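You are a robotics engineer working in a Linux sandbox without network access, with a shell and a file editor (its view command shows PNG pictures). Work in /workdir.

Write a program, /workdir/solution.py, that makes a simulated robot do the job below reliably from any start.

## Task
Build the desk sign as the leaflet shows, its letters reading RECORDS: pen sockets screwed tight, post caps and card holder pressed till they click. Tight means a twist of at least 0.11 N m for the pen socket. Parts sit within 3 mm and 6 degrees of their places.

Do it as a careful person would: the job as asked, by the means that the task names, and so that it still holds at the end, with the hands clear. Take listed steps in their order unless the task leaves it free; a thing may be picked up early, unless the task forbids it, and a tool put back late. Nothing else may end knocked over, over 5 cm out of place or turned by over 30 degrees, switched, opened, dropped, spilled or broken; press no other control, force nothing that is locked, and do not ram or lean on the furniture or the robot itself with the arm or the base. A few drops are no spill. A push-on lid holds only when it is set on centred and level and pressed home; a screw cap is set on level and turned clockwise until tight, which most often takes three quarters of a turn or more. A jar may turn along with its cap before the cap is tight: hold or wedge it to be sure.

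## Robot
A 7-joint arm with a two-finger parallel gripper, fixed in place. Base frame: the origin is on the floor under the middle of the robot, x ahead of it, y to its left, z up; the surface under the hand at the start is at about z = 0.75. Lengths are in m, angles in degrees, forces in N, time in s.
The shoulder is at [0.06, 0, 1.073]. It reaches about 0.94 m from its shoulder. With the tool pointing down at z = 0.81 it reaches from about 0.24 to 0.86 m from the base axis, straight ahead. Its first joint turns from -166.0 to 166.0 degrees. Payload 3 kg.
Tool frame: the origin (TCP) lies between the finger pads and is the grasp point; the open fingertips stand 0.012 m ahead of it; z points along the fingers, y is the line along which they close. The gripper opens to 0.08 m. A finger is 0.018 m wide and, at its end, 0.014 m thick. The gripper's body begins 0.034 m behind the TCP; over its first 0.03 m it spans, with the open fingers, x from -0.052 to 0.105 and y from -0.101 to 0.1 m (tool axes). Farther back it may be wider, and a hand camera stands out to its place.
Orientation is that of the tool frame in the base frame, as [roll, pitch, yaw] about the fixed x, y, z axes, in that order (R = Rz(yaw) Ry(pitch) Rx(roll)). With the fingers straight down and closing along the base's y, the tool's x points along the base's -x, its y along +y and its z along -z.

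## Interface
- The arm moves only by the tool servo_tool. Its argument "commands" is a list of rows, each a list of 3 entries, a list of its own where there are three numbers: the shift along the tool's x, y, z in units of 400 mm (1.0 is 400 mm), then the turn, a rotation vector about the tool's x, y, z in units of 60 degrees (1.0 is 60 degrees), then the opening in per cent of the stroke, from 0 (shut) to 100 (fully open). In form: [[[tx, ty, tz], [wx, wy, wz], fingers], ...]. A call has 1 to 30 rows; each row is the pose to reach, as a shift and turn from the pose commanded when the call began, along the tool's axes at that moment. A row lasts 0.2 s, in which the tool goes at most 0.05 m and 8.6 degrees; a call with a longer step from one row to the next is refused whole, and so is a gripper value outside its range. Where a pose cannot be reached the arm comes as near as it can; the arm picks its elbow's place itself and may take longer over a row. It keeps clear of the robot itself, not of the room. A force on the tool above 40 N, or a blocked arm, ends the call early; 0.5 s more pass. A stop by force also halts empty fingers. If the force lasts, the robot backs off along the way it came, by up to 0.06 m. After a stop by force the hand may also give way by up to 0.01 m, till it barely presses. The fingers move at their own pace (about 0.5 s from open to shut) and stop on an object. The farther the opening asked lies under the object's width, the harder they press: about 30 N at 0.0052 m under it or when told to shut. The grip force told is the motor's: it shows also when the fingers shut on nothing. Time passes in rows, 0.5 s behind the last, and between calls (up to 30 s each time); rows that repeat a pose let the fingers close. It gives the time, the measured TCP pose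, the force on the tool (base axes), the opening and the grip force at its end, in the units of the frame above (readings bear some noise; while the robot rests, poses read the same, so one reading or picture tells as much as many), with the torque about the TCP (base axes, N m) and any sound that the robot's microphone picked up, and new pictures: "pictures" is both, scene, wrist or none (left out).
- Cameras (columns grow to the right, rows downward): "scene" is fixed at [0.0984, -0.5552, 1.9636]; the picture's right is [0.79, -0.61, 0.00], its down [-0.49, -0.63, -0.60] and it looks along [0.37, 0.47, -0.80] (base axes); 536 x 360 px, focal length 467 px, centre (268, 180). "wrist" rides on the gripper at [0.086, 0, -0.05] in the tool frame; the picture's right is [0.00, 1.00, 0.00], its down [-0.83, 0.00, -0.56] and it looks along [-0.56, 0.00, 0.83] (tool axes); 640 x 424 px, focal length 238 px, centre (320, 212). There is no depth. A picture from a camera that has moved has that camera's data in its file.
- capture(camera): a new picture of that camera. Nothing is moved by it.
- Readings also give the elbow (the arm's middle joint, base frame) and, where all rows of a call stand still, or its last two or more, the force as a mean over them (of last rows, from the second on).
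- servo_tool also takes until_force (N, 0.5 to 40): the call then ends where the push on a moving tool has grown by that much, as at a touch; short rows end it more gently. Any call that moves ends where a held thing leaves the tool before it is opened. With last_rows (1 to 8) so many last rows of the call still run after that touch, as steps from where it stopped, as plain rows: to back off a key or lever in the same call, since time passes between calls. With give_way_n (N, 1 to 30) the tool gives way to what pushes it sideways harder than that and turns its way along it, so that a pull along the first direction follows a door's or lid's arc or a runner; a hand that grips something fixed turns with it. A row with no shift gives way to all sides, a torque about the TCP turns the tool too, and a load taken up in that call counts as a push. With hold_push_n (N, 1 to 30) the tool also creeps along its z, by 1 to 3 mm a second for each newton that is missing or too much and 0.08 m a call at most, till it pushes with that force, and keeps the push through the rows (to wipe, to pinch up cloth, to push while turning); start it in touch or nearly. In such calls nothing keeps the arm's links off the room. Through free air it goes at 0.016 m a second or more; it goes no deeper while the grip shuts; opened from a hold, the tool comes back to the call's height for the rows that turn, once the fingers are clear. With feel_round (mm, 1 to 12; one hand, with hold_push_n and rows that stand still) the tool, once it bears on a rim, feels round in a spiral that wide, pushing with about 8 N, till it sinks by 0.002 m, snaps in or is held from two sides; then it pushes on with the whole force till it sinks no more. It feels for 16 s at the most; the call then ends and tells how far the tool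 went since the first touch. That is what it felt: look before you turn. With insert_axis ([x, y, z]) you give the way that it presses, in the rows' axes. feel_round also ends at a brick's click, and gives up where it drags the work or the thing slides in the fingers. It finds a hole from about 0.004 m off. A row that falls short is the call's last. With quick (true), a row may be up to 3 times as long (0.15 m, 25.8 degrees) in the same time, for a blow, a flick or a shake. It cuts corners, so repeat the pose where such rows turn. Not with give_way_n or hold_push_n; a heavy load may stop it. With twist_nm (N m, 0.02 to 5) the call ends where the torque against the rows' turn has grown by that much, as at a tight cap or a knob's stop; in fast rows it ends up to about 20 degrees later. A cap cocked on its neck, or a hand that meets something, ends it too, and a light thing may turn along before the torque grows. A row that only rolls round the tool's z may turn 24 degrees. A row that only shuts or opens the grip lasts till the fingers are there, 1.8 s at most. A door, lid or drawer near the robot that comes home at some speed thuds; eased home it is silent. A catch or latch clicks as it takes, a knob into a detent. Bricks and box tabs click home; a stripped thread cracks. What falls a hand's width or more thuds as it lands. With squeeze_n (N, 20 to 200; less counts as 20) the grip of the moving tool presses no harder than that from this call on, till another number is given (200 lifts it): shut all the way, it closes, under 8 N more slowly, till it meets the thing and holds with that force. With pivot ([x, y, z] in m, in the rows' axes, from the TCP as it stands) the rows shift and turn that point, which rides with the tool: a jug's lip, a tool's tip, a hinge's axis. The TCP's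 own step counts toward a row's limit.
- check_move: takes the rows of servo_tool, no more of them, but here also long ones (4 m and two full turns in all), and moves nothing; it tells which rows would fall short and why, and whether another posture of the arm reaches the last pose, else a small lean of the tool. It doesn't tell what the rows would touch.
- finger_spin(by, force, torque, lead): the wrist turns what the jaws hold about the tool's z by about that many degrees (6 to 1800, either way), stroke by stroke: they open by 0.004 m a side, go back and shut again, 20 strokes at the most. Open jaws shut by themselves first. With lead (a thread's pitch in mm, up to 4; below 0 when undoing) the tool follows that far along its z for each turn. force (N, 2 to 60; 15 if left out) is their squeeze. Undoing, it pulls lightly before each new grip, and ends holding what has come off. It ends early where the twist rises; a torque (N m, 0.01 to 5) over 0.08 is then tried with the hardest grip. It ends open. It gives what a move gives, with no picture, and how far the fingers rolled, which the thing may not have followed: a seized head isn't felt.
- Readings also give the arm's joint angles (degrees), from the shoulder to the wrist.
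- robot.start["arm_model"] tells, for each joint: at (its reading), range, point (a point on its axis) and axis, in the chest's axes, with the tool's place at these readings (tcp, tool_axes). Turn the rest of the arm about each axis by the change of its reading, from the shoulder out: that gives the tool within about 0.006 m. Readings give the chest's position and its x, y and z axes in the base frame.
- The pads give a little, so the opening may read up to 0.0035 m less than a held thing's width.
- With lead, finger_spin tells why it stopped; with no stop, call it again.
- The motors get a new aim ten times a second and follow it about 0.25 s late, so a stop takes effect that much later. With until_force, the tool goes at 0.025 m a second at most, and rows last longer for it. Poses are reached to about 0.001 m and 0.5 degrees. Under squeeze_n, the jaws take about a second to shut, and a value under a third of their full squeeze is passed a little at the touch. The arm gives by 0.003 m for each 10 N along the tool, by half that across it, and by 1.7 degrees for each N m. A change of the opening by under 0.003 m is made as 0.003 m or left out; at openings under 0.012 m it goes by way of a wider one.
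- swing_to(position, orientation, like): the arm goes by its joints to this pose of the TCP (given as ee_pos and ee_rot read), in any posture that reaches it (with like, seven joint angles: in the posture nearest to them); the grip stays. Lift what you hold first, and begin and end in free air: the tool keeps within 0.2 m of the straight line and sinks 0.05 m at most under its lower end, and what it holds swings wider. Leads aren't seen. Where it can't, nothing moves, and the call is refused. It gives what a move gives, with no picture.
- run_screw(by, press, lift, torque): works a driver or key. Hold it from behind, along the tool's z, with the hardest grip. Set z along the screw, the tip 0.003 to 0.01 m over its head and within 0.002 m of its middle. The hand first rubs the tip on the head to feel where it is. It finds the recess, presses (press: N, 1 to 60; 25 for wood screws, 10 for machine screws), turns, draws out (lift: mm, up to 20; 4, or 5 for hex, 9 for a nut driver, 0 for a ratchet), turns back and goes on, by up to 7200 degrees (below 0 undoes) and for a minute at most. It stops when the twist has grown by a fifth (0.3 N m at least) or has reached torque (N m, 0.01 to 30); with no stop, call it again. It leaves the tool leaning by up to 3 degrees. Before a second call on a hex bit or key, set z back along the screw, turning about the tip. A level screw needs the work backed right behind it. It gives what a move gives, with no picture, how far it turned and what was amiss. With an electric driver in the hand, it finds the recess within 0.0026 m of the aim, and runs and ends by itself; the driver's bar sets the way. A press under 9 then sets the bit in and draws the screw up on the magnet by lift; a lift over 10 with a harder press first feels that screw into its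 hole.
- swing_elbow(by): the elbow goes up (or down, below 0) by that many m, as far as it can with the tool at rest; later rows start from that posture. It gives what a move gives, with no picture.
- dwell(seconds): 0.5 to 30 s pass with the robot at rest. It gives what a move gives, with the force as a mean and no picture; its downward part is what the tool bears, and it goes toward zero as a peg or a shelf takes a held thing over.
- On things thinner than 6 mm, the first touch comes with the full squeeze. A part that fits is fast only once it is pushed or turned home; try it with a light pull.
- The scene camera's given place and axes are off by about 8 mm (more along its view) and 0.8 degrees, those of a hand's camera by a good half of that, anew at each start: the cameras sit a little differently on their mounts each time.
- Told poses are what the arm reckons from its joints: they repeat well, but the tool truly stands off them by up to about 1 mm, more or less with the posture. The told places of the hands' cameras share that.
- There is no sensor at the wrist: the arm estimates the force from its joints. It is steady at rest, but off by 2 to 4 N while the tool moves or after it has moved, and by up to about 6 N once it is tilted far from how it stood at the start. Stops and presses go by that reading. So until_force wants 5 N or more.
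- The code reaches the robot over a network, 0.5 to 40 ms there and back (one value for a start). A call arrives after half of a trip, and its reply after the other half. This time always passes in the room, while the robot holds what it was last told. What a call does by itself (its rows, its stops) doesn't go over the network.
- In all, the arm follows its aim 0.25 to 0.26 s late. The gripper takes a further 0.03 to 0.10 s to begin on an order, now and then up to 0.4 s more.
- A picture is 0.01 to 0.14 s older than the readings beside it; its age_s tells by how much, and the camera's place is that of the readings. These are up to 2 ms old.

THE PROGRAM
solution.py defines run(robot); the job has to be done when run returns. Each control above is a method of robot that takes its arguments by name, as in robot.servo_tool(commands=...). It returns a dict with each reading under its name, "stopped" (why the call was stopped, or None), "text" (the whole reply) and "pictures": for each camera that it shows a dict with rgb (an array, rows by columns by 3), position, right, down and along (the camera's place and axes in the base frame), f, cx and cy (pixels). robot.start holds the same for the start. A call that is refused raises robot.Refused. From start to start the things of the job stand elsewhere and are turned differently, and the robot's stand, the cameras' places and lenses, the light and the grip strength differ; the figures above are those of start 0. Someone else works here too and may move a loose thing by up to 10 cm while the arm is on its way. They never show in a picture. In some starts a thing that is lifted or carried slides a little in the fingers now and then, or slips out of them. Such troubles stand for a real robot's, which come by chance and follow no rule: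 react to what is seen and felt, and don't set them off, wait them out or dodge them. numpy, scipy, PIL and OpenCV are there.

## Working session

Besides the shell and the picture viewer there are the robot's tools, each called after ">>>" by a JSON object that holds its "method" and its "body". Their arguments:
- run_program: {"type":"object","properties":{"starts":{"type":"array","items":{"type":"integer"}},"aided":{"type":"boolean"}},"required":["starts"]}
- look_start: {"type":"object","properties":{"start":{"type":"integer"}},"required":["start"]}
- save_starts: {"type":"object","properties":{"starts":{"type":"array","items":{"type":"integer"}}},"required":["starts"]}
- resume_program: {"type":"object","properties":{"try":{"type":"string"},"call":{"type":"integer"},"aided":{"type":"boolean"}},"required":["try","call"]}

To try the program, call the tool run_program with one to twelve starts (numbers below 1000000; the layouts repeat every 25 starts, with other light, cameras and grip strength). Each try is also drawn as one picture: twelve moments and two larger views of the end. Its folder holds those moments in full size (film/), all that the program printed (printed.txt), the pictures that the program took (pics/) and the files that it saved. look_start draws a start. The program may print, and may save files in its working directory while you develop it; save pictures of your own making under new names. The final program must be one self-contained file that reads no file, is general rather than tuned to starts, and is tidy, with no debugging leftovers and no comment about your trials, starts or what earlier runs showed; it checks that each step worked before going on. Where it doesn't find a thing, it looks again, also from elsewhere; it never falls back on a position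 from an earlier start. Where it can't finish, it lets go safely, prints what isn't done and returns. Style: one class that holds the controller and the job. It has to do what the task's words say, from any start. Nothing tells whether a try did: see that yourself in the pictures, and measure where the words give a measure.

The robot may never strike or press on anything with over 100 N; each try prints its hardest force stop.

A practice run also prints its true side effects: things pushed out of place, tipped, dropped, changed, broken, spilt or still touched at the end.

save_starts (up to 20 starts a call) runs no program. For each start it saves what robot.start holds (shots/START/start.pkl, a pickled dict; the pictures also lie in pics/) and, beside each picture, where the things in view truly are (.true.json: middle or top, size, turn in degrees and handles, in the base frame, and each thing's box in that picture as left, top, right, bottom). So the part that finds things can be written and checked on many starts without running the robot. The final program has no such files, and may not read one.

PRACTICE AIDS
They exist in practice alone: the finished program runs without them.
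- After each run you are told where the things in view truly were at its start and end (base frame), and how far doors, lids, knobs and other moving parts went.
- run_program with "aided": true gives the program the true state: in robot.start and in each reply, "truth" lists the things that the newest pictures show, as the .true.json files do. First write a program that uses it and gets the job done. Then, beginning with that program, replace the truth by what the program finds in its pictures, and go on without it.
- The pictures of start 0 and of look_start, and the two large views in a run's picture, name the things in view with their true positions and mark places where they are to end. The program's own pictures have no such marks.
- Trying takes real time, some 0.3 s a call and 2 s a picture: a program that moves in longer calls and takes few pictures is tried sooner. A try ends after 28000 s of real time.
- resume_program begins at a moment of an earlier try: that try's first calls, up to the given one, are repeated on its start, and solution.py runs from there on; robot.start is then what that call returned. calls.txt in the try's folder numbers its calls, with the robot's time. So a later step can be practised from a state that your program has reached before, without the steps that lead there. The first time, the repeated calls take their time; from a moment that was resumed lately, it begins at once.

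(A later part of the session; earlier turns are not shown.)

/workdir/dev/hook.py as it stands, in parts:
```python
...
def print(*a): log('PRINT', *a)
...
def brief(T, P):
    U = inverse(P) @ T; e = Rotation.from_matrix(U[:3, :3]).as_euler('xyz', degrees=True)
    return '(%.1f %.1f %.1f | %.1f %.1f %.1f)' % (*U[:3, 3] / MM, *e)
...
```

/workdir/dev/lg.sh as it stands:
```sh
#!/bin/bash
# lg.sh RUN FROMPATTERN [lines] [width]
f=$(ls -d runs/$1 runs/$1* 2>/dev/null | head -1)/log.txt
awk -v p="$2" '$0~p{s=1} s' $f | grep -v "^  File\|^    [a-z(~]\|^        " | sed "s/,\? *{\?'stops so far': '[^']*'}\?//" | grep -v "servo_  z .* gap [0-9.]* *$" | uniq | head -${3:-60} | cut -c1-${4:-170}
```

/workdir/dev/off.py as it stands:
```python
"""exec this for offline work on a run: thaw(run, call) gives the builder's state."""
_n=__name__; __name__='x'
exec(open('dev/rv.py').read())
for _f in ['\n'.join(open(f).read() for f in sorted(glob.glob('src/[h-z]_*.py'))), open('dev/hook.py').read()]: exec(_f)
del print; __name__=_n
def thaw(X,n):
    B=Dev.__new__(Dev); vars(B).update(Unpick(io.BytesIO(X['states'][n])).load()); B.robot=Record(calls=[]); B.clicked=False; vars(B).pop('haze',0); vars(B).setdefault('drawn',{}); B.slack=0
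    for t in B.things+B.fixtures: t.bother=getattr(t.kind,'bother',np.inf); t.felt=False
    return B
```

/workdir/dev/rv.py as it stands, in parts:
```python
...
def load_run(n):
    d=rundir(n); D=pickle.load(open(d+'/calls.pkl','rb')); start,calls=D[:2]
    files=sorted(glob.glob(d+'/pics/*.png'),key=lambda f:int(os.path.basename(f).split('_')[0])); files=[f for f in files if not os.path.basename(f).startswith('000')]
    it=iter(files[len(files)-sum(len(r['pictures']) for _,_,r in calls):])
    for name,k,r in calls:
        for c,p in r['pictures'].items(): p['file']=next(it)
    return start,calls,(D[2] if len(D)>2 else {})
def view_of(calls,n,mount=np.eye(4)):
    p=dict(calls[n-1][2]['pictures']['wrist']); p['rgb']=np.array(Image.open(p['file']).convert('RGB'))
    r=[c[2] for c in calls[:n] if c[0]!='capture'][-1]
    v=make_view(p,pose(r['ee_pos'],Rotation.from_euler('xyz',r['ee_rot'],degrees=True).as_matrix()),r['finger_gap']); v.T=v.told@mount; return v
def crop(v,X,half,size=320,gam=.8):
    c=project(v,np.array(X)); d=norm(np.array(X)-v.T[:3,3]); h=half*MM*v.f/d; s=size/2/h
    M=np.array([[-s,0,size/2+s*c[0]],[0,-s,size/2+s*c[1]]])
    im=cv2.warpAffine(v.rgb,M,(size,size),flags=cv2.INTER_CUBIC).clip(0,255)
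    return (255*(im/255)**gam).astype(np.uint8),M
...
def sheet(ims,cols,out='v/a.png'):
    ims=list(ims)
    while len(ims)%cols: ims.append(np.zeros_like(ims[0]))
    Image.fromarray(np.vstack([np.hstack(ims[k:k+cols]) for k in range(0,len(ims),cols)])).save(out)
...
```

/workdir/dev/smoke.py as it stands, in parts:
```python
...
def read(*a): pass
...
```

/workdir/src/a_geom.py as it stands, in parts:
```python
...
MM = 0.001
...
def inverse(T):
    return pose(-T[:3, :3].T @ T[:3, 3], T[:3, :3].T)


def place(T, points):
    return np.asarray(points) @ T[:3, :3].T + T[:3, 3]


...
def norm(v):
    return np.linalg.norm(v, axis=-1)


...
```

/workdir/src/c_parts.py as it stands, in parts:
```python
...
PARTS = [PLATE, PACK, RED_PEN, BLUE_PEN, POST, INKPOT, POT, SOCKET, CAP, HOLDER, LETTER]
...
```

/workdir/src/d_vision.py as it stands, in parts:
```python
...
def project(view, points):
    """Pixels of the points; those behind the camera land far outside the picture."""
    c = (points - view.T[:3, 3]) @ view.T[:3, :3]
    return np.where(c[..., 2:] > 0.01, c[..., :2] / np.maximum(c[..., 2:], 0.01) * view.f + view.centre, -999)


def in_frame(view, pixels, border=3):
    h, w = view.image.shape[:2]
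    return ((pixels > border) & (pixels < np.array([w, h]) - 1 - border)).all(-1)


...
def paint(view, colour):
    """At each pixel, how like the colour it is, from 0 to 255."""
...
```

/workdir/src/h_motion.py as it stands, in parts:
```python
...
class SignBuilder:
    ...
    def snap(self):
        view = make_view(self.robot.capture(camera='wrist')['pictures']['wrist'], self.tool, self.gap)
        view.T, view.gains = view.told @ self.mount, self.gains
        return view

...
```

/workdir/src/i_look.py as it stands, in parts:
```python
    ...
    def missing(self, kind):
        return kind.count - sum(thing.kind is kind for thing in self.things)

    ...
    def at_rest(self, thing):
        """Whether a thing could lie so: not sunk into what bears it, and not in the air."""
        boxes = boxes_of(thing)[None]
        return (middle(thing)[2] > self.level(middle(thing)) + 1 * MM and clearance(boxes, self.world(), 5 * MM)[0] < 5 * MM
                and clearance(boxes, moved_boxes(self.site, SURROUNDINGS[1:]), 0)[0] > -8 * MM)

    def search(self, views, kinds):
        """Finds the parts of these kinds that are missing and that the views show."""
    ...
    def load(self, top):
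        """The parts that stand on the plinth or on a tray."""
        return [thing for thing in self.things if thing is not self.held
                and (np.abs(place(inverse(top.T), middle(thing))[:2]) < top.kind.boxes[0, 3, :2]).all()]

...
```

View /workdir/v/a.png

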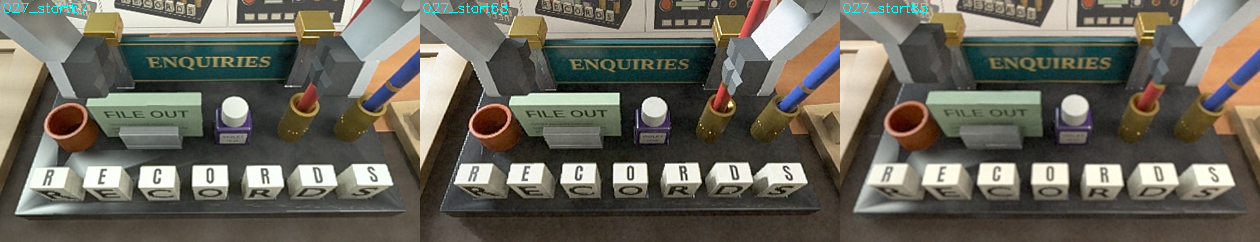

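```bash
cd /workdir && OMP_NUM_THREADS=1 python dev/rv.py 027_start51 full=1 cols=2 268 273 285 299; dev/lg.sh 027_start51 "hold #299" 40 200 | grep -v "refit\|follow\|seat"
```

```text
   hold #299 0.60 [3.4 -0.2 -6.8 | -0.3 0.4 0.3]
     #300 servo_ until_for=9 z 148.1 F [0.8, 0.3, -0.3] gap 5.1  
   hold #301 0.51 [-0.1 0.1 -0.3 | -0.3 -0.2 -0.1]
     #304 servo_ until_for=7 z 99.5 F [0.1, 0.3, 1.2] gap 5.1 row 29: touch 
     #305 servo_ hold_push=10 feel_roun=5 z 82.4 F [1.6, 0.0, 0.1] gap 5.1 row 3: it sank and bears again, or is held from two sides {'the tool went since the first touch': [0.0001, -0.0017, -0.0169]}
     #306 servo_ until_for=7 z 82.4 F [0.2, 0.1, 0.7] gap 5.1 row 4: touch 
PRINT the name plate does not go in
PRINT the name plate cannot be put down so
STEP #308 4 name plate  
  OVER #308
     #310 servo_ until_for=9 z 148.4 F [-0.4, -0.1, 0.5] gap 5.1  
   hold #311 0.62 [1.6 0.1 2.7 | -0.1 0.2 -0.1]
     #314 servo_ until_for=7 z 100.9 F [-0.2, -1.2, -0.3] gap 5.1 row 30: touch 
     #315 servo_ hold_push=10 feel_roun=2.5 z 82.6 F [0.3, -0.3, 0.0] gap 5.1 row 3: it sank and bears again, or is held from two sides {'the tool went since the first touch': [-0.0001, -0.0014, -0.01
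     #316 servo_ until_for=7 z 82.4 F [1.1, -0.6, 0.6] gap 5.1 row 4: touch 
  OVER #317
     #319 servo_ until_for=9 z 151.1 F [0.9, -0.3, 0.4] gap 5.1  
   hold #320 0.70 [0.6 -0.1 -5.3 | -0.0 -9.5 0.2]
     #322 servo_ until_for=9 z 146.8 F [1.5, 1.0, -0.1] gap 5.1  
   hold #323 0.70 [-0.0 -0.0 -0.1 | -0.0 0.0 0.1]
```

View /workdir/v/a.png

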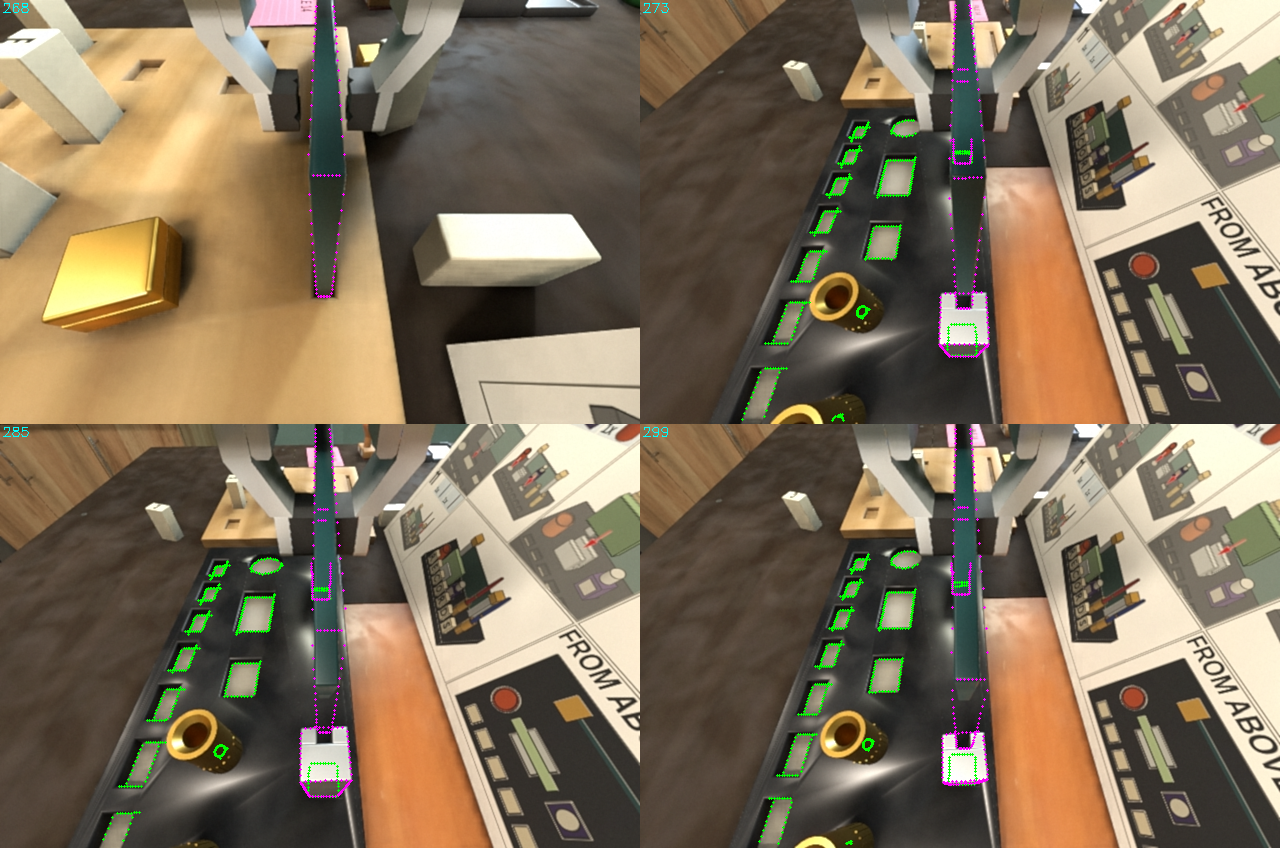

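```bash
cd /workdir && for d in runs/027_start{47,48,57,64,66,67,68,85}; do awk '/^STEP.* 4 name/{s=1} /^STEP.* 5 post/{s=0} s' $d/log.txt | grep "hold #\|inserted\|feel" | cut -c1-70 | tr '\n' ' '; echo; done; echo; dev/lg.sh 027_start69 "STEP.* 2 post" 200 170 | grep -v "^   follow\|seat \[" | head -90
```

```text
   hold #235 0.65 [0.1 0.3 0.5 | -0.1 0.2 -0.2]    inserted #239 [-0.0 0.1 -0.4 | 0.3 -0.1 -0.0] 
   hold #248 0.75 [-0.3 -0.3 -1.2 | 0.2 -0.7 0.1]    inserted #252 [-0.6 0.4 1.2 | -0.1 0.6 0.0] 
   hold #231 0.62 [-0.1 -0.2 -0.3 | -0.1 -0.3 -0.0]    inserted #235 [0.2 -0.5 0.2 | -0.1 0.2 0.0] 
   hold #245 0.66 [-0.3 0.5 -0.9 | -0.1 -0.5 -0.3]    inserted #249 [-0.4 0.1 1.0 | 0.1 0.5 0.2] 
   hold #222 0.72 [0.2 -0.2 1.0 | 0.2 0.7 0.2]    inserted #226 [-0.3 0.1 -0.8 | -0.2 -0.3 -0.0] 
   hold #307 0.72 [-0.2 0.4 -0.7 | -0.1 -0.3 -0.3]    inserted #311 [-0.1 -0.0 0.5 | 0.1 0.2 0.1] 
   hold #272 0.62 [-0.2 0.1 -1.1 | -0.1 -0.7 -0.2]    inserted #276 [0.2 -0.1 1.0 | 0.1 0.3 -0.1] 
   hold #255 0.67 [-0.1 0.1 -0.6 | -0.0 -0.5 -0.1]    inserted #259 [0.1 0.6 0.7 | -0.1 0.4 0.1] 

STEP #234 2 post  
  TAKE #234 post   (-420.1 63.2 8.0 | 0.0 0.0 -2.0) tool (-420.1 63.2 69.0 | -180.0 0.0 -2.0) open 24 cost 0.1 home cpu 76
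   refit #237 post 0.81 (-419.3 63.3 8.0 | 0.0 0.0 0.1) [0.8 0.0 0.0 | 0.0 0.0 2.1] [3.4 0.1]
     #239 servo_ until_for=9 z 69.8 F [-0.4, -0.5, 0.0] gap 31.7  
   refit #240 post 0.66 (-418.9 63.3 8.0 | 0.0 0.0 -0.6) [0.4 -0.0 0.0 | -0.0 -0.0 -0.7] [3.5 0. ]
  OVER #243
     #246 servo_ until_for=9 z 98.4 F [0.5, 0.9, -2.7] gap 18.0  
   hold #247 0.81 [-2.2 0.1 -13.6 | -0.1 0.8 -0.0]
     #249 servo_ until_for=9 z 85.2 F [-0.2, 0.2, -3.2] gap 18.0  
   hold #251 0.82 [0.1 -0.1 0.4 | 0.1 -0.6 -0.1]
     #254 servo_ until_for=7 z 68.7 F [0.6, 0.1, -1.8] gap 18.0 row 9: touch 
     #255 servo_ hold_push=10 feel_roun=2.5 z 68.8 F [10.6, 3.3, 3.1] gap 18.0  {'the tool went since the first touch': [-0.0019, -0.0032, 0.0]}
     #256 servo_ until_for=7 z 68.8 F [0.6, -0.9, -1.3] gap 18.0 row 4: touch 
  OVER #257
     #258 servo_ until_for=9 z 85.8 F [-0.4, -1.3, -2.1] gap 18.0  
   hold #259 0.72 [-0.6 -0.0 -2.1 | 0.3 -1.4 -0.0]
     #260 servo_ until_for=9 z 83.3 F [0.4, -0.5, -1.6] gap 18.0  
   hold #261 0.83 [0.1 -0.0 0.4 | 0.1 -0.8 -0.0]
     #264 servo_ until_for=7 z 68.5 F [-0.1, -0.5, -0.6] gap 18.0 row 8: touch 
     #265 servo_ hold_push=10 feel_roun=4 z 68.4 F [-0.3, -1.1, -0.8] gap 18.0 row 3: it sank and bears again, or is held from two sides {'the tool went since the first t
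     #266 servo_ until_for=7 z 68.4 F [-0.2, -1.0, -0.6] gap 18.0 row 4: touch 
  OVER #267
     #268 servo_ until_for=9 z 83.8 F [1.8, -0.4, -1.3] gap 18.0  
   hold #269 0.81 [0.2 0.1 0.7 | -0.5 0.1 -0.0]
     #272 servo_ until_for=7 z 68.3 F [0.2, -1.4, -1.7] gap 18.0 row 8: touch 
     #273 servo_ hold_push=10 feel_roun=5 z 68.1 F [0.5, 0.6, -1.0] gap 18.0 row 3: it sank and bears again, or is held from two sides {'the tool went since the first tou
     #274 servo_ until_for=7 z 68.1 F [0.1, 0.4, -1.2] gap 18.0 row 4: touch 
PRINT the post does not go in
     #279 servo_ until_for=9 z 60.5 F [-1.5, -0.8, -2.6] gap 18.0  
   hold #280 0.69 [-0.6 0.2 2.8 | -0.4 -3.8 0.0]
     #281 servo_ until_for=9 z 60.3 F [-2.8, -1.7, -1.6] gap 18.0 row 4: touch 
     #282 servo_ until_for=6 z 60.3 F [-3.8, -1.3, -2.2] gap 18.0 row 6: touch 
   refit #285 post 0.57 (-397.2 -177.7 0.0 | -0.0 -0.0 29.5) [3.1 2.5 0.0 | -0.0 0.0 -0.5] [4.6 0. ]
STEP #285 2 post  
  TAKE #285 post   (-397.2 -177.7 0.0 | -0.0 -0.0 29.5) tool (-397.2 -177.7 61.0 | -180.0 0.0 -150.5) open 24 cost 0.2 home cpu 77
   refit #289 post 0.93 (-398.4 -178.3 0.0 | -0.0 -0.0 28.9) [-1.2 -0.6 -0.0 | 0.0 -0.0 -0.6] [ 5.2 -0.2]
     #291 servo_ until_for=9 z 60.8 F [-0.8, -0.6, -3.3] gap 32.0  
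   refit #292 post 0.79 (-398.3 -178.7 0.0 | -0.0 -0.0 28.0) [0.1 -0.3 0.0 | 0.0 -0.0 -0.9] [ 5.2 -0.2]
  OVER #295
     #296 servo_  z 168.8 F [-1.0, -1.4, -1.4] gap 0.0 row 4: the held thing left the tool 
  FORGET #296 post (-389.0 -172.4 107.9 | -0.3 -0.0 27.5)
PRINT the post slipped out
STEP #298 2 post  
  FOUND #306 post 0.79 (-374.5 -274.5 9.0 | 90.0 0.0 -163.6)
  SEEK #306 post 1 -> 0
  TAKE #306 post   (-365.5 62.8 8.0 | 0.0 0.0 0.3) tool (-365.5 62.8 69.0 | -180.0 0.0 0.3) open 24 cost 0.1 home cpu 79
   refit #309 post 0.81 (-364.7 63.3 8.0 | 0.0 0.0 -0.2) [0.8 0.4 0.0 | 0.0 0.0 -0.5] [ 3. -0.]
     #311 servo_ until_for=9 z 69.3 F [0.6, -1.1, -3.1] gap 32.0  
   refit #312 post 0.83 (-364.0 63.2 8.0 | 0.0 0.0 0.0) [0.7 -0.0 0.0 | 0.0 0.0 0.3] [ 4.8 -0. ]
  OVER #314
     #317 servo_ until_for=9 z 100.0 F [0.3, 0.3, -3.5] gap 18.0  
   hold #318 0.81 [-2.1 0.1 -14.2 | -0.2 1.7 -0.0]
     #320 servo_ until_for=9 z 85.1 F [-1.6, 0.6, -3.9] gap 18.0  
   hold #321 0.87 [0.1 -0.1 0.3 | 0.2 -0.4 0.0]
     #324 servo_ until_for=7 z 69.6 F [-0.8, -0.2, -1.7] gap 18.0 row 8: touch 
     #325 servo_ hold_push=10 feel_roun=2.5 z 69.8 F [-0.6, -0.9, -0.5] gap 18.0 row 3: it sank and bears again, or is held from two sides {'the tool went since the first
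     #326 servo_ until_for=7 z 69.8 F [-0.3, -1.1, -0.5] gap 18.0 row 4: touch 
  OVER #327
     #328 servo_ until_for=9 z 85.3 F [1.7, -2.2, -4.6] gap 18.0  
   hold #329 0.80 [0.1 0.0 0.4 | 0.1 -0.3 -0.0]
     #332 servo_ until_for=7 z 69.2 F [-0.1, -1.2, -1.2] gap 18.0 row 3: touch 
     #333 servo_ hold_push=10 feel_roun=4 z 69.3 F [-1.5, -1.9, -2.3] gap 18.0 row 3: it sank and bears again, or is held from two sides {'the tool went since the first t
     #334 servo_ until_for=7 z 69.2 F [-1.0, -2.0, -1.8] gap 18.0 row 5: touch 
  OVER #335
     #336 servo_ until_for=9 z 86.2 F [-1.8, -1.2, -3.1] gap 18.0  
   hold #337 0.78 [-0.1 0.0 -0.4 | -0.1 -0.3 -0.0]
     #340 servo_ until_for=7 z 68.7 F [-0.5, 0.5, -0.7] gap 18.0 row 9: touch 
     #341 servo_ hold_push=10 feel_roun=5 z 68.2 F [4.7, -2.2, 3.2] gap 18.0  {'the tool went since the first touch': [-0.0047, -0.0017, -0.0004]}
     #342 servo_ until_for=7 z 68.2 F [-1.1, -1.5, -1.1] gap 18.0 row 4: touch 
PRINT the post does not go in
     #347 servo_ until_for=9 z 61.8 F [-1.3, 0.1, -1.3] gap 18.0  
   hold #349 0.60 [2.8 -0.2 -6.5 | 0.3 0.7 0.1]
     #350 servo_ until_for=9 z 60.3 F [0.3, 0.2, -0.8] gap 18.0 row 3: touch 
     #351 servo_ until_for=6 z 60.3 F [-0.2, 0.5, 0.7] gap 18.0 row 4: touch 
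   refit #354 post 0.57 (-320.4 -180.9 0.0 | -0.0 -0.0 15.3) [-2.8 -0.9 -0.0 | -0.0 0.0 0.3] [5.7 0.1]
STEP #354 2 post  
  TAKE #354 post   (-320.4 -180.9 0.0 | -0.0 -0.0 15.3) tool (-320.4 -180.9 61.0 | 180.0 -0.0 15.3) open 24 cost 0.4 home cpu 81
   refit #356 post 0.64 (-320.5 -180.9 -0.0 | -0.0 0.0 15.0) [-0.2 -0.0 -0.0 | -0.0 0.0 -0.3] [ 7.3 -0. ]
     #358 servo_ until_for=9 z 60.9 F [-0.9, -2.4, 0.3] gap 32.0  
   refit #359 post 0.58 (-320.7 -180.9 -0.0 | -0.0 0.0 13.7) [-0.1 0.0 -0.0 | 0.0 0.0 -1.3] [ 8.8 -0. ]
  OVER #362
     #365 servo_ until_for=9 z 99.8 F [-0.7, -0.9, -2.5] gap 18.0  
   hold #368 0.54 [0.0 0.0 0.1 | 0.2 -0.7 -0.0]
     #369 servo_ until_for=9 z 99.1 F [-0.4, -0.3, -2.2] gap 18.0  
   hold #370 0.75 [-1.9 0.1 -13.8 | -0.3 1.4 -0.1]
     #372 servo_ until_for=9 z 84.9 F [0.2, -0.2, -2.1] gap 18.0  
   hold #373 0.85 [0.0 -0.1 0.2 | 0.1 -0.2 -0.1]
     #375 servo_ until_for=7 z 69.3 F [-0.2, -0.7, 0.0] gap 18.0 row 8: touch 
     #376 servo_ hold_push=10 feel_roun=2.5 z 69.3 F [-2.3, -1.6, -1.4] gap 18.0 row 3: it sank and bears again, or is held from two sides {'the tool went since the first
     #377 servo_ until_for=7 z 69.2 F [-1.1, -1.5, -1.4] gap 18.0 row 4: touch 
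```

```bash
cd /workdir && OMP_NUM_THREADS=1 python dev/rv.py 027_start69 half=70 size=420 cols=3 247 318 368 ; cp v/a.png v/b.png;  OMP_NUM_THREADS=1 python dev/rv.py 027_start69 half=70 size=420 cols=3 dots=0 247 318 368; python -c "
from PIL import Image; import numpy as np
Image.fromarray(np.vstack([np.array(Image.open(f'v/{x}.png')) for x in 'ba'])).save('v/a.png')"; python - <<'EOF'
import pickle,glob,collections,sys,types
exec(open('dev/off.py').read())
C=collections.Counter()
for d in sorted(glob.glob('runs/02[3-7]*')):
    try: calls=pickle.load(open(d+'/calls.pkl','rb'))[1]
    except Exception as e: continue
    for n,(name,k,r) in enumerate(calls,1):
        if k.get('feel_round'):
            w=r.get('the tool went since the first touch',[0,0,0]); C[(str(r['stopped'])[-50:], 'sank' if w[2]<-.0015 else 'level')]+=1
            if d.endswith('69') and n==255: print(r['text'])
for k,v in C.items(): print(v,k)
EOF
```

```text
time_s: 685.8
ee_pos: [0.6903, -0.0062, 0.8188]
ee_rot: [179.6, 0.1, -90.4]
ft_force: [10.6, 3.3, 3.1]
mean force: [-1.08, 1.73, 5.63]
torque: [0.03, -0.37, 0.52]
finger_gap: 0.018
finger_force: 34.1
joint angles: [-10.5, 35.4, 10.3, 108.4, -9.5, 37.4, -84.1]
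elbow: [0.308, -0.031, 1.2838]
joints allow a turn about the tool's z of: [240.0, -150.0]
the tool went since the first touch: [-0.0019, -0.0032, 0.0]
chest position: [0.0002, 0.0002, 1.073]
chest axes: [[1.0, 0.0, -0.0001], [0.0, 1.0, -0.0001], [0.0001, 0.0001, 1.0]]
43 (' sides; the commanded pose is now the measured one', 'sank')
14 (' sides; the commanded pose is now the measured one', 'level')
43 ('None', 'level')
3 ('None', 'sank')
```

View /workdir/v/a.png

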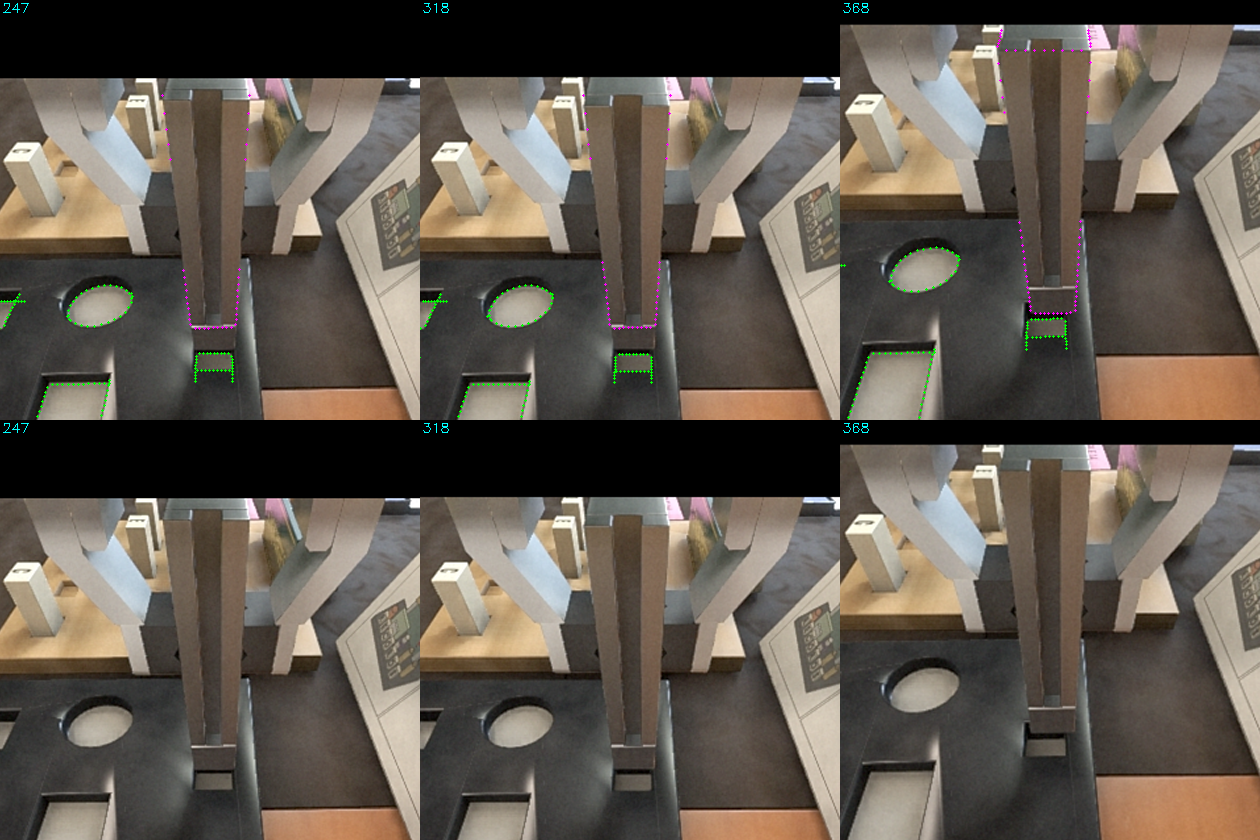

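```bash
cd /workdir && cat src/g_read.py; dev/lg.sh 027_start48 "STEP.* letter E" 30 170; dev/lg.sh 027_start66 "STEP.* 15 letter R" 22 170
```

```text
# ---------------------------------------------------------------- reading the parts
# A part's outline leaves open which way round it is. Its print and its holes tell that.

WORD = 'RECORDS'
DOT = 0.5       # mm between the points at which a printed face is looked up


def inks(drawing, cell):
    """The patches of ink that a drawing shows side by side, its cells so many mm wide."""
    patches = zip(*(line.split() for line in drawing.strip().splitlines()))
    patches = [np.float32([['.:+#'.index(c) for c in row] for row in patch]) for patch in patches]
    return [cv2.resize(patch, None, fx=cell / DOT, fy=cell / DOT) for patch in patches]


LETTER.labels = 'RECODS'
LETTER.prints = [(at(0, -7.9, 26) @ turn('x', 90), inks("""
    .#####+:...... ..:++++++#+... ......:+++:... .....:++:..... .++++++::..... .....::+:.....
    .#######+..... ..:########... ....:#######:. ...:######:... :########+.... ....+#####:...
    .###::###:.... ..:##++++++... ...+####+###+. ..+###++###:.. :###++#####... ...+######+...
    .##+...##+.... ..:##:........ ..+##+....:++. ..##+....##+.. :##.....+##+.. ...##+..:++...
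    .##+...##+.... ..+##......... .:##+......... .+#+......##:. :##......+##.. ...##:........
    .##+..:##+.... ..+##:........ .+#+.......... .##:......+#+. :##.......##:. ...###:.......
    .###+####..... ..+###++++:... .##+.......... .##.......:#+. :##.......+#+. ...:###+......
    .#######:..... ..:#######+... .##:.......... :##.......:#+. :##.......+#+. ....+####:....
    .###+###+..... ..+###++++:... .##:.......... .##.......:#+. :##.......+#+. .....:####....
    .##+..###:.... ..+##:........ .##+.......... .##:......+#+. :##.......##:. .......+##+...
    .##+..:###.... ..:##......... .+##.......... .+#+......##:. :##......:##.. ........+##...
    .##+...:##+... ..:##:........ ..###......:+. .:##:....+##.. :##.....:##+.. ..:#....+##...
    .##+....+##:.. ..+##+::::+... ..:###+:::+##. ..+###++###:.. :##+:++####... ..:##:::##+...
    .##+.....###.. ..+########:.. ...:########+. ...+######:... :########+.... ..:#######:...
    .++:.....:++:. ..:########... ....:++###+:.. ....:+#++:.... :######+:..... ...:+####:....
    .............. .............. .............. .............. .............. ..............
    """, 1.6)), (at(0, 0, 44), inks("""
    ..:::+:... ...:::::.. ....:::... ...:++:... ..:::::... ...::::...
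    .:######:. ..+#####:. ..:####+.. ..+####+.. .+#####+.. ..+####+..
    .:######+. ..+#####:. ..######+. .:######:. .+######:. .:######:.
    .:##:.+##. ..+##+::.. .:##+:###. .+##.:##+. .+##..##+. .:##::##+.
    .:##..:##. ..+##..... .:##..+##. .+#+..+#+. .+#+..##+. .+##..:+:.
    .:##..+##. ..+##..... .:##..+##. .+#+..+#+. .+#+..+#+. .:##:.....
    .:##+:##+. ..+##:.... .:##..:+:. .+#+..+#+. .+#+..+#+. ..###:....
    .:######:. ..+####+.. .:##...... .+#+..+#+. .+#+..+#+. ..:###:...
    .:######.. ..+#####.. .:##...... .+#+..+#+. .+#+..+#+. ...:###:..
    .:##+:##+. ..+##++:.. .:##...... .+#+..+#+. .+#+..+#+. ....:###..
    .:##..+#+. ..+##..... .:##..:#+. .+#+..+#+. .+#+..+#+. .....:##+.
    .:##..+#+. ..+#+..... .:##..+##. .+#+..+#+. .+#+..+#+. .:#+..##+.
    .:##..+#+. ..+#+..... .:##..+##. .+##..##+. .+#+..+#+. .+##..+#+.
    .:##..+#+. ..+##:.... .:##+:###. .+##::##+. .+##..##+. .:##::##+.
    .:##:.+##. ..+#####:. ..######+. .:######:. .+######:. .:######:.
    .:##:.+##. ..+#####:. ..:#####.. ..:####:.. .+#####+.. ..+####+..
    ..++..:+:. ...++++:.. ....:+:... ....::.... .:++++:... ....:::...
    """, 0.75))]
PACK.prints = [(side @ at(0, -6, 40) @ turn('x', 90), inks("""
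    ....................................
    .+#++:#.#...+#++:...++++.+:.:#:+#++.
    .+:..:#.#...++.....++..+:+:.:#..#...
    .+#++:#.#...+###:..++..+++:.:#..#...
    .#+:::#.#...++.....++..#:++.:+..#...
    .#:..:#.###++##++...+##+.:#+#:..#...
    ..........:...::.....:.....:........
    """, 2.0)) for side in spins(180)]

GROOVED = np.array([1.0, 0.0, 0.0])
for kind, marks in (
        (SOCKET, [mouth(circle(17), 48), mouth(circle(5), 0, -UP)]),
        (CAP, [mouth(rectangle(19, 19), 0, -UP)]), (POT, [mouth(circle(30.2), 34)]),
        (POST, [mouth(rectangle(6, 6, 6), 88), edge_rows([9, -9, 16], [9, 9, 16], GROOVED, GROOVED, HOLLOW),
                np.vstack([edge_rows([9, y, 16], [9, y, 88], GROOVED, GROOVED, HOLLOW) for y in (-3, 3)])])):
    kind.tells = [make_shape([rows], [kind.boxes]) for rows in marks]


def sharpened(image, blur):
    return cv2.GaussianBlur(image, (0, 0), blur) - cv2.GaussianBlur(image, (0, 0), 2.0 / DOT)


def print_evidence(view, frame, patches, blockers):
    """For each patch of ink, how much a face in the picture speaks for it or against it."""
    sight = view.T[:3, 3] - frame[:3, 3]
    pixel, facing = norm(sight) / view.f / MM, unit(sight) @ frame[:3, 2]
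    rows, columns = np.array(patches[0].shape) + 4
    x, y = np.meshgrid(np.arange(columns) - columns / 2 + 0.5, rows / 2 - 0.5 - np.arange(rows))
    X = place(frame, np.dstack([x, y, 0 * x]) * DOT * MM)
    if facing < 0.2 or in_sight(view, X[2::5, 2::5].reshape(-1, 3), blockers).mean() < 0.9:
        return np.zeros(len(patches))
    seen = sample(view.rgb, project(view, X)).mean(2).astype(np.float32)
    seen = sharpened(-seen / (np.percentile(seen, 80) + 1), 0.5)
    blur = min(0.5 * pixel / np.sqrt(facing), 1.5) / DOT
    agreed = [cv2.matchTemplate(seen, sharpened(np.pad(patch, 2), blur)[2:-2, 2:-2], cv2.TM_CCOEFF_NORMED).max()
              for patch in patches]
    agreed = np.maximum(agreed, 0) ** 2 * seen.var() / (seen.var() + 0.015 ** 2)
    return min(facing / pixel ** 2, 1) * (-np.log(1.02 - agreed) - 0.4)


def hole_evidence(view, tells, T, blockers):
    """How much the picture speaks for the rims of a part's holes, or against them."""
    edges = edges_in_view(tells, T, view, blockers)
    if len(edges.X) < 8:
        return 0.0
    sight = view.T[:3, 3] - edges.X.mean(0)
    pixel, facing = norm(sight) / view.f / MM, unit(sight) @ T[:3, :3] @ tells.edges[0, 6:9]
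    offset, clear = seek_edges(view, edges, 2)
    return 2 * edges.share * min(facing / pixel, 1) ** 2 * (np.mean(clear / (1 + (offset / 1.5) ** 2)) - 0.4)


def read(thing, view, blockers):
    """Adds what a picture says for each way round that a thing may be, and for each of its labels."""
    kind, more = thing.kind, np.zeros((len(thing.kind.ways), len(thing.kind.labels)))
    for row, T in zip(more, thing.T @ kind.ways):
        for frame, patches in kind.prints:
            row += print_evidence(view, T @ frame, patches, blockers)
        for tells in kind.tells:
            row += hole_evidence(view, tells, T, blockers)
    thing.evidence = thing.evidence + more


def turn_right_way(thing, label=' '):
    """Gives a thing the pose that its evidence favours; tells how sure that is and whether it changed."""
    ways, column = thing.kind.ways, thing.evidence[:, thing.kind.labels.index(label)]
    best, lead = column.argmax(), np.diff(np.sort(np.r_[-9, column]))[-1]
    alike = np.einsum('aij,btij->abt', (ways[best] @ ways)[:, :3, :3], (ways[:, None] @ thing.kind.twins)[..., :3, :3])
    thing.T, thing.evidence = thing.T @ ways[best], thing.evidence[alike.max(2).argmax(1)]
    return lead, best != 0
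STEP #555 12 letter E
   follow #589 plinth 0.61 [0.3 0.4 -0.0 | 0.0 -0.0 -0.0]
   follow #589 tray 0.68 [-0.0 0.1 -0.0 | -0.0 -0.0 0.0]
   follow #589 tray 0.60 [0.1 -0.1 -0.0 | 0.0 -0.0 -0.0]
  SEEK #589 letter 1 -> 1
   refit #592 letter 0.73 (-234.5 -71.0 52.0 | 180.0 -0.0 0.8) [0.2 -0.6 0.0 | -0.0 0.0 -1.3] [7.7 2.6]
   refit #594 letter 0.96 (-235.0 -70.2 52.0 | 180.0 -0.0 -0.6) [-0.5 0.8 -0.0 | 0.0 -0.0 -1.5] [9.2 3.7]
   refit #598 letter 0.85 (-235.1 -69.6 52.0 | 180.0 -0.0 0.1) [-0.0 0.6 -0.0 | -0.0 0.0 0.8] [10.2  4.2]
   refit #602 letter 0.96 (-235.2 -70.1 52.0 | 180.0 -0.0 -0.2) [-0.1 -0.5 -0.0 | 0.0 0.0 -0.3] [11.7  5.3]
   refit #606 letter 0.85 (-235.1 -69.9 52.0 | 180.0 -0.0 0.2) [0.1 0.2 0.0 | -0.0 0.0 0.4] [13.1  5.8]
   refit #610 letter 0.72 (-234.7 -71.1 52.0 | -180.0 0.0 -179.0) [0.4 -1.2 0.0 | 0.0 0.0 0.8] [16.4  6.6]
   refit #612 letter 0.71 (-234.6 -71.3 52.0 | 180.0 -0.0 0.6) [0.1 -0.2 0.0 | 0.0 0.0 -0.4] [19.8  7.4]
   refit #614 letter 0.95 (-235.0 -69.9 52.0 | 180.0 -0.0 -0.6) [-0.4 1.4 -0.0 | 0.0 -0.0 -1.2] [21.3  8.5]
   refit #618 letter 0.85 (-234.9 -69.2 52.0 | 180.0 -0.0 0.1) [0.1 0.7 0.0 | -0.0 0.0 0.7] [22.5  9.1]
   refit #622 letter 0.96 (-235.0 -69.9 52.0 | 180.0 -0.0 -0.3) [-0.1 -0.7 -0.0 | 0.0 0.0 -0.3] [24.  10.2]
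   refit #626 letter 0.85 (-235.0 -69.4 52.0 | 180.0 -0.0 -0.1) [0.0 0.5 -0.0 | -0.0 0.0 0.2] [25.3 10.8]
   refit #630 letter 0.68 (-235.1 -71.1 52.0 | -180.0 0.0 -179.0) [-0.1 -1.7 0.0 | -0.0 0.0 1.1] [28.6 11.6]
   refit #632 letter 0.71 (-234.7 -71.5 52.0 | 180.0 -0.0 1.2) [0.4 -0.4 0.0 | 0.0 0.0 0.2] [32.1 12.5]
   refit #634 letter 0.92 (-235.0 -70.2 52.0 | 180.0 -0.0 -0.6) [-0.3 1.2 -0.0 | 0.0 -0.0 -1.8] [33.8 13.5]
   refit #638 letter 0.85 (-235.0 -69.6 52.0 | 180.0 -0.0 0.1) [-0.1 0.7 -0.0 | -0.0 0.0 0.7] [34.9 14. ]
PRINT no letter reads E
STEP #640 12 letter E
   follow #678 plinth 0.63 [0.0 -0.1 -0.0 | 0.0 -0.0 0.0]
   follow #678 tray 0.65 [0.2 -0.2 -0.0 | -0.0 -0.0 -0.1]
   follow #678 tray 0.61 [0.2 0.2 -0.0 | 0.0 -0.0 0.0]
  SEEK #678 letter 1 -> 1
   refit #681 letter 0.69 (-234.7 -70.7 51.9 | -180.0 0.0 -179.0) [0.3 -0.8 0.0 | -0.0 0.0 1.0] [38.1 14.9]
   refit #683 letter 0.96 (-234.9 -70.2 51.9 | 180.0 -0.0 -0.3) [-0.2 0.5 -0.0 | 0.0 -0.0 -1.3] [39.6 15.9]
   refit #687 letter 0.86 (-234.8 -69.7 51.9 | 180.0 -0.0 0.5) [0.1 0.5 0.0 | -0.0 0.0 0.8] [40.9 16.5]
   refit #689 letter 0.90 (-234.8 -69.8 51.9 | -180.0 0.0 -179.8) [0.0 -0.1 0.0 | -0.0 -0.0 -0.3] [42.6 17.5]
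STEP #495 15 letter R
   refit #499 letter 0.45 (26.7 158.1 8.0 | 90.0 -0.0 93.3) [3.9 -0.0 0.0 | 0.0 0.0 -0.2] [0. 0.]
   refit #502 letter 0.78 (26.4 159.0 8.0 | 90.0 -0.0 93.7) [-0.3 1.0 -0.0 | -0.0 0.0 0.4] [0. 0.]
   refit #505 letter 0.66 (29.9 158.9 8.0 | 90.0 0.0 93.5) [3.5 -0.2 0.0 | -0.0 -0.0 -0.2] [0. 0.]
   refit #508 letter 0.79 (26.8 158.8 8.0 | 90.0 0.0 93.6) [-3.1 -0.0 -0.0 | 0.0 -0.0 0.1] [0. 0.]
   refit #510 letter 0.72 (24.7 158.7 8.0 | 90.0 0.0 93.1) [-2.1 -0.4 -0.0 | -0.0 0.0 -0.5] [0. 0.]
   refit #513 letter 0.45 (26.3 157.9 8.0 | 90.0 -0.0 93.6) [1.6 -0.6 0.0 | 0.0 0.0 0.5] [0. 0.]
   refit #516 letter 0.78 (26.1 158.8 8.0 | 90.0 -0.0 93.9) [-0.2 1.0 -0.0 | -0.0 0.0 0.3] [0. 0.]
   refit #518 letter 0.45 (27.7 158.3 8.0 | 90.0 -0.0 93.5) [1.5 -0.6 0.0 | 0.0 0.0 -0.3] [0. 0.]
   refit #521 letter 0.67 (31.0 158.9 8.0 | 90.0 -0.0 93.4) [3.4 0.6 0.0 | -0.0 -0.0 -0.2] [0. 0.]
PRINT no letter reads R
STEP #523 15 letter R
   refit #526 letter 0.70 (31.0 159.2 8.0 | 90.0 -0.0 93.9) [-0.0 0.5 -0.0 | -0.0 0.0 0.5] [0. 0.]
   refit #529 letter 0.70 (34.2 159.1 8.0 | 90.0 -0.0 93.4) [3.2 -0.3 0.0 | -0.0 -0.0 -0.5] [0. 0.]
   refit #534 letter 0.47 (37.7 158.9 8.0 | 90.0 -0.0 93.7) [3.4 -0.0 0.0 | 0.0 0.0 0.2] [0. 0.]
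   refit #537 letter 0.77 (36.9 159.7 8.0 | 90.0 -0.0 93.7) [-0.7 0.8 -0.0 | -0.0 0.0 0.1] [0. 0.]
   refit #539 letter 0.45 (40.0 159.2 8.0 | 90.0 -0.0 93.7) [3.0 -0.5 0.0 | 0.0 0.0 0.0] [0. 0.]
   refit #544 letter 0.73 (44.8 160.3 8.0 | 90.0 -0.0 93.2) [4.9 0.9 0.0 | -0.0 -0.0 -0.5] [0. 0.]
   refit #547 letter 0.72 (44.6 160.2 8.0 | 90.0 -0.0 93.9) [-0.3 0.2 -0.0 | -0.0 0.0 0.7] [0. 0.]
   refit #550 letter 0.73 (45.9 160.4 8.0 | 90.0 -0.0 93.1) [1.4 -0.1 0.0 | -0.0 -0.0 -0.8] [0. 0.]
   refit #554 letter 0.45 (44.9 159.5 8.0 | 90.0 -0.0 93.9) [-1.1 -0.6 -0.0 | 0.0 0.0 0.8] [0. 0.]
PRINT no letter reads R
```

```bash
cd /workdir && cat > dev/t29.py <<'EOF'
"""t29.py RUN state from to kind x y z: the spots and guesses of a search, and crops round a point"""
exec(open('dev/off.py').read())
start,calls,X=load_run(sys.argv[1]); s,a,b=map(int,sys.argv[2:5]); K=[k for k in PARTS if sys.argv[5] in k.name][0]; B=thaw(X,s if s else min(X['states'])); P=B.site
views=[view_of(calls,n,B.mount) for n in range(a,(b or min(X['states']))+1) if calls[n-1][0]=='capture' and 'wrist' in calls[n-1][2]['pictures']]
for v in views: v.gains=B.gains
if not s: B.things=[]
cs,ga=colour_spots,guess_at
def colour_spots(kind,*a):
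    r=cs(kind,*a)
    if kind is K: print('spots',np.round(place(inverse(P),r[:20])/MM)[:,:2].astype(int).tolist())
    return r
def guess_at(kind,spot,*a):
    r=ga(kind,spot,*a)
    if kind is K and r and max(t.score for t in r)>.3: print('  at',np.round(place(inverse(P),spot)/MM),[(brief(t.T,P),'%.2f'%t.score,B.at_rest(t)) for t in r])
    return r
B.search(views,PARTS); print([(k.name,B.missing(k)) for k in PARTS if B.missing(k)],[(brief(t.T,P),'%.2f'%t.score) for t in B.things if t.kind is K and t.T[2,3]<.757])
ims=[]
for pt in np.reshape(list(map(float,sys.argv[6:])),(-1,3)):
  p=place(P,pt*MM); vs=sorted([(norm(v.T[:3,3]-p),v) for v in views if in_frame(v,project(v,p))],key=lambda t:t[0]); row=[];row2=[]
  for d,v in (vs+vs[-1:]*4)[:4]:
    im,M=crop(v,p,60,160); cv2.putText(im,'%.0f'%(d/MM),(2,12),0,.45,(0,255,255)); row.append(im)
    row2.append(np.dstack([cv2.warpAffine(paint(v,K.colour),M,(160,160))]*3))
  ims+=row+row2
sheet(ims,8)
EOF
export OMP_NUM_THREADS=1; python dev/t29.py 027_start48 555 556 589 letter -411 159 22; cp v/a.png v/b.png; python dev/t29.py 027_start66 0 16 0 letter -425 125 22 27 158 8; cat > dev/cat.py <<'EOF'
from PIL import Image; import numpy as np,sys
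ims=[np.array(Image.open(f'v/{x}.png').convert('RGB')) for x in sys.argv[1]]; w=max(i.shape[1] for i in ims)
Image.fromarray(np.vstack([np.pad(i,((0,0),(0,w-i.shape[1]),(0,0))) for i in ims])).save('v/a.png')
EOF
python dev/cat.py ba; sed -n 1,12p src/h_motion.py
```

```text
spots [[-224, -12], [-120, -36], [-440, 4], [-308, -16], [-244, 84], [-328, 84], [-484, 172], [-372, 92], [-444, 60], [-340, 56], [-400, 56], [-468, 272], [-476, 344], [-280, 44], [-232, 40], [-600, 140], [212, -160], [-444, 100], [-512, 100], [-512, 212]]
  at [-440.    4.   21.] [('(-441.8 -29.5 5.2 | 89.4 -0.9 179.9)', '0.54', np.False_), ('(-443.6 29.9 13.0 | 83.6 90.0 -5.8)', '0.29', np.False_)]
  at [-444.   60.   21.] [('(-442.2 46.7 8.0 | 90.0 0.0 178.5)', '0.28', np.False_), ('(-444.6 98.4 15.2 | -122.4 79.9 146.7)', '0.31', np.False_)]
  at [-444.  100.   21.] [('(-441.1 88.4 8.0 | 90.0 0.0 -179.9)', '0.35', np.False_)]
[('letter', 1)] [('(-250.4 -213.1 -0.0 | -0.0 0.0 147.3)', '0.79'), ('(-315.0 158.6 -0.0 | -0.0 0.0 -158.0)', '0.61')]
spots [[-216, -252], [-132, -8], [224, 308], [-308, 112], [-212, -36], [200, -28], [-272, -184], [76, 144], [-440, -40], [-48, -16], [32, -16], [-388, -132], [-428, -136], [-208, -92], [116, 148], [-280, 8], [-328, -132], [336, -28], [440, -32], [364, -28]]
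  at [-216. -252.    7.] [('(-211.0 -252.5 -0.0 | -0.0 0.0 166.1)', '0.79', np.True_)]
  at [-308.  112.    7.] [('(-306.6 120.1 -0.0 | -0.0 0.0 116.0)', '0.76', np.True_)]
  at [-272. -184.    7.] [('(-267.3 -185.5 -0.0 | 0.0 0.0 -155.4)', '0.68', np.True_)]
  at [ 76. 144.   7.] [('(69.2 149.5 0.9 | 5.4 3.3 179.1)', '0.23', np.True_), ('(35.4 153.9 8.0 | 90.0 0.0 92.2)', '0.41', np.True_), ('(85.7 151.1 13.0 | 165.3 90.0 -13.2)', '0.22', np.True_)]
  at [-388. -132.   21.] [('(-423.5 -135.0 6.1 | 87.9 -4.1 94.2)', '0.36', np.False_)]
  at [-428. -136.   21.] [('(-434.0 -148.5 5.2 | 88.1 1.1 -175.9)', '0.40', np.False_)]
  at [116. 148.   7.] [('(91.8 156.1 8.5 | 91.7 7.7 93.4)', '0.38', np.True_)]
  at [-328. -132.   21.] [('(-345.1 -128.5 5.8 | 88.9 -3.8 94.5)', '0.33', np.False_)]
[('letter', 1)] [('(-211.0 -252.5 -0.0 | -0.0 0.0 166.1)', '0.79'), ('(-306.6 120.1 -0.0 | -0.0 0.0 116.0)', '0.76'), ('(-267.3 -185.5 -0.0 | 0.0 0.0 -155.4)', '0.68')]

# ---------------------------------------------------------------- the controller and the job

TOUR = [((0, -170), (0, -230)), ((-230, -130), (-200, -230)), ((-380, -90), (-400, -200)), ((-380, 80), (-410, 0)),
        ((-380, 170), (-390, 180)), ((-280, 170), (-280, 170)), ((-260, 50), (-230, -10)), ((260, 50), (230, -10)),
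        ((280, 190), (270, 180)), ((380, 190), (380, 190)), ((380, 60), (410, 0)), ((380, -90), (400, -190)),
        ((230, -110), (200, -200))]     # seen from the plinth (mm): where the camera looks, and from where
SAG = 25 * MM       # how far a carried part may have slid down in the fingers unnoticed


class Trouble(Exception):
    """A step did not go as it should."""
```

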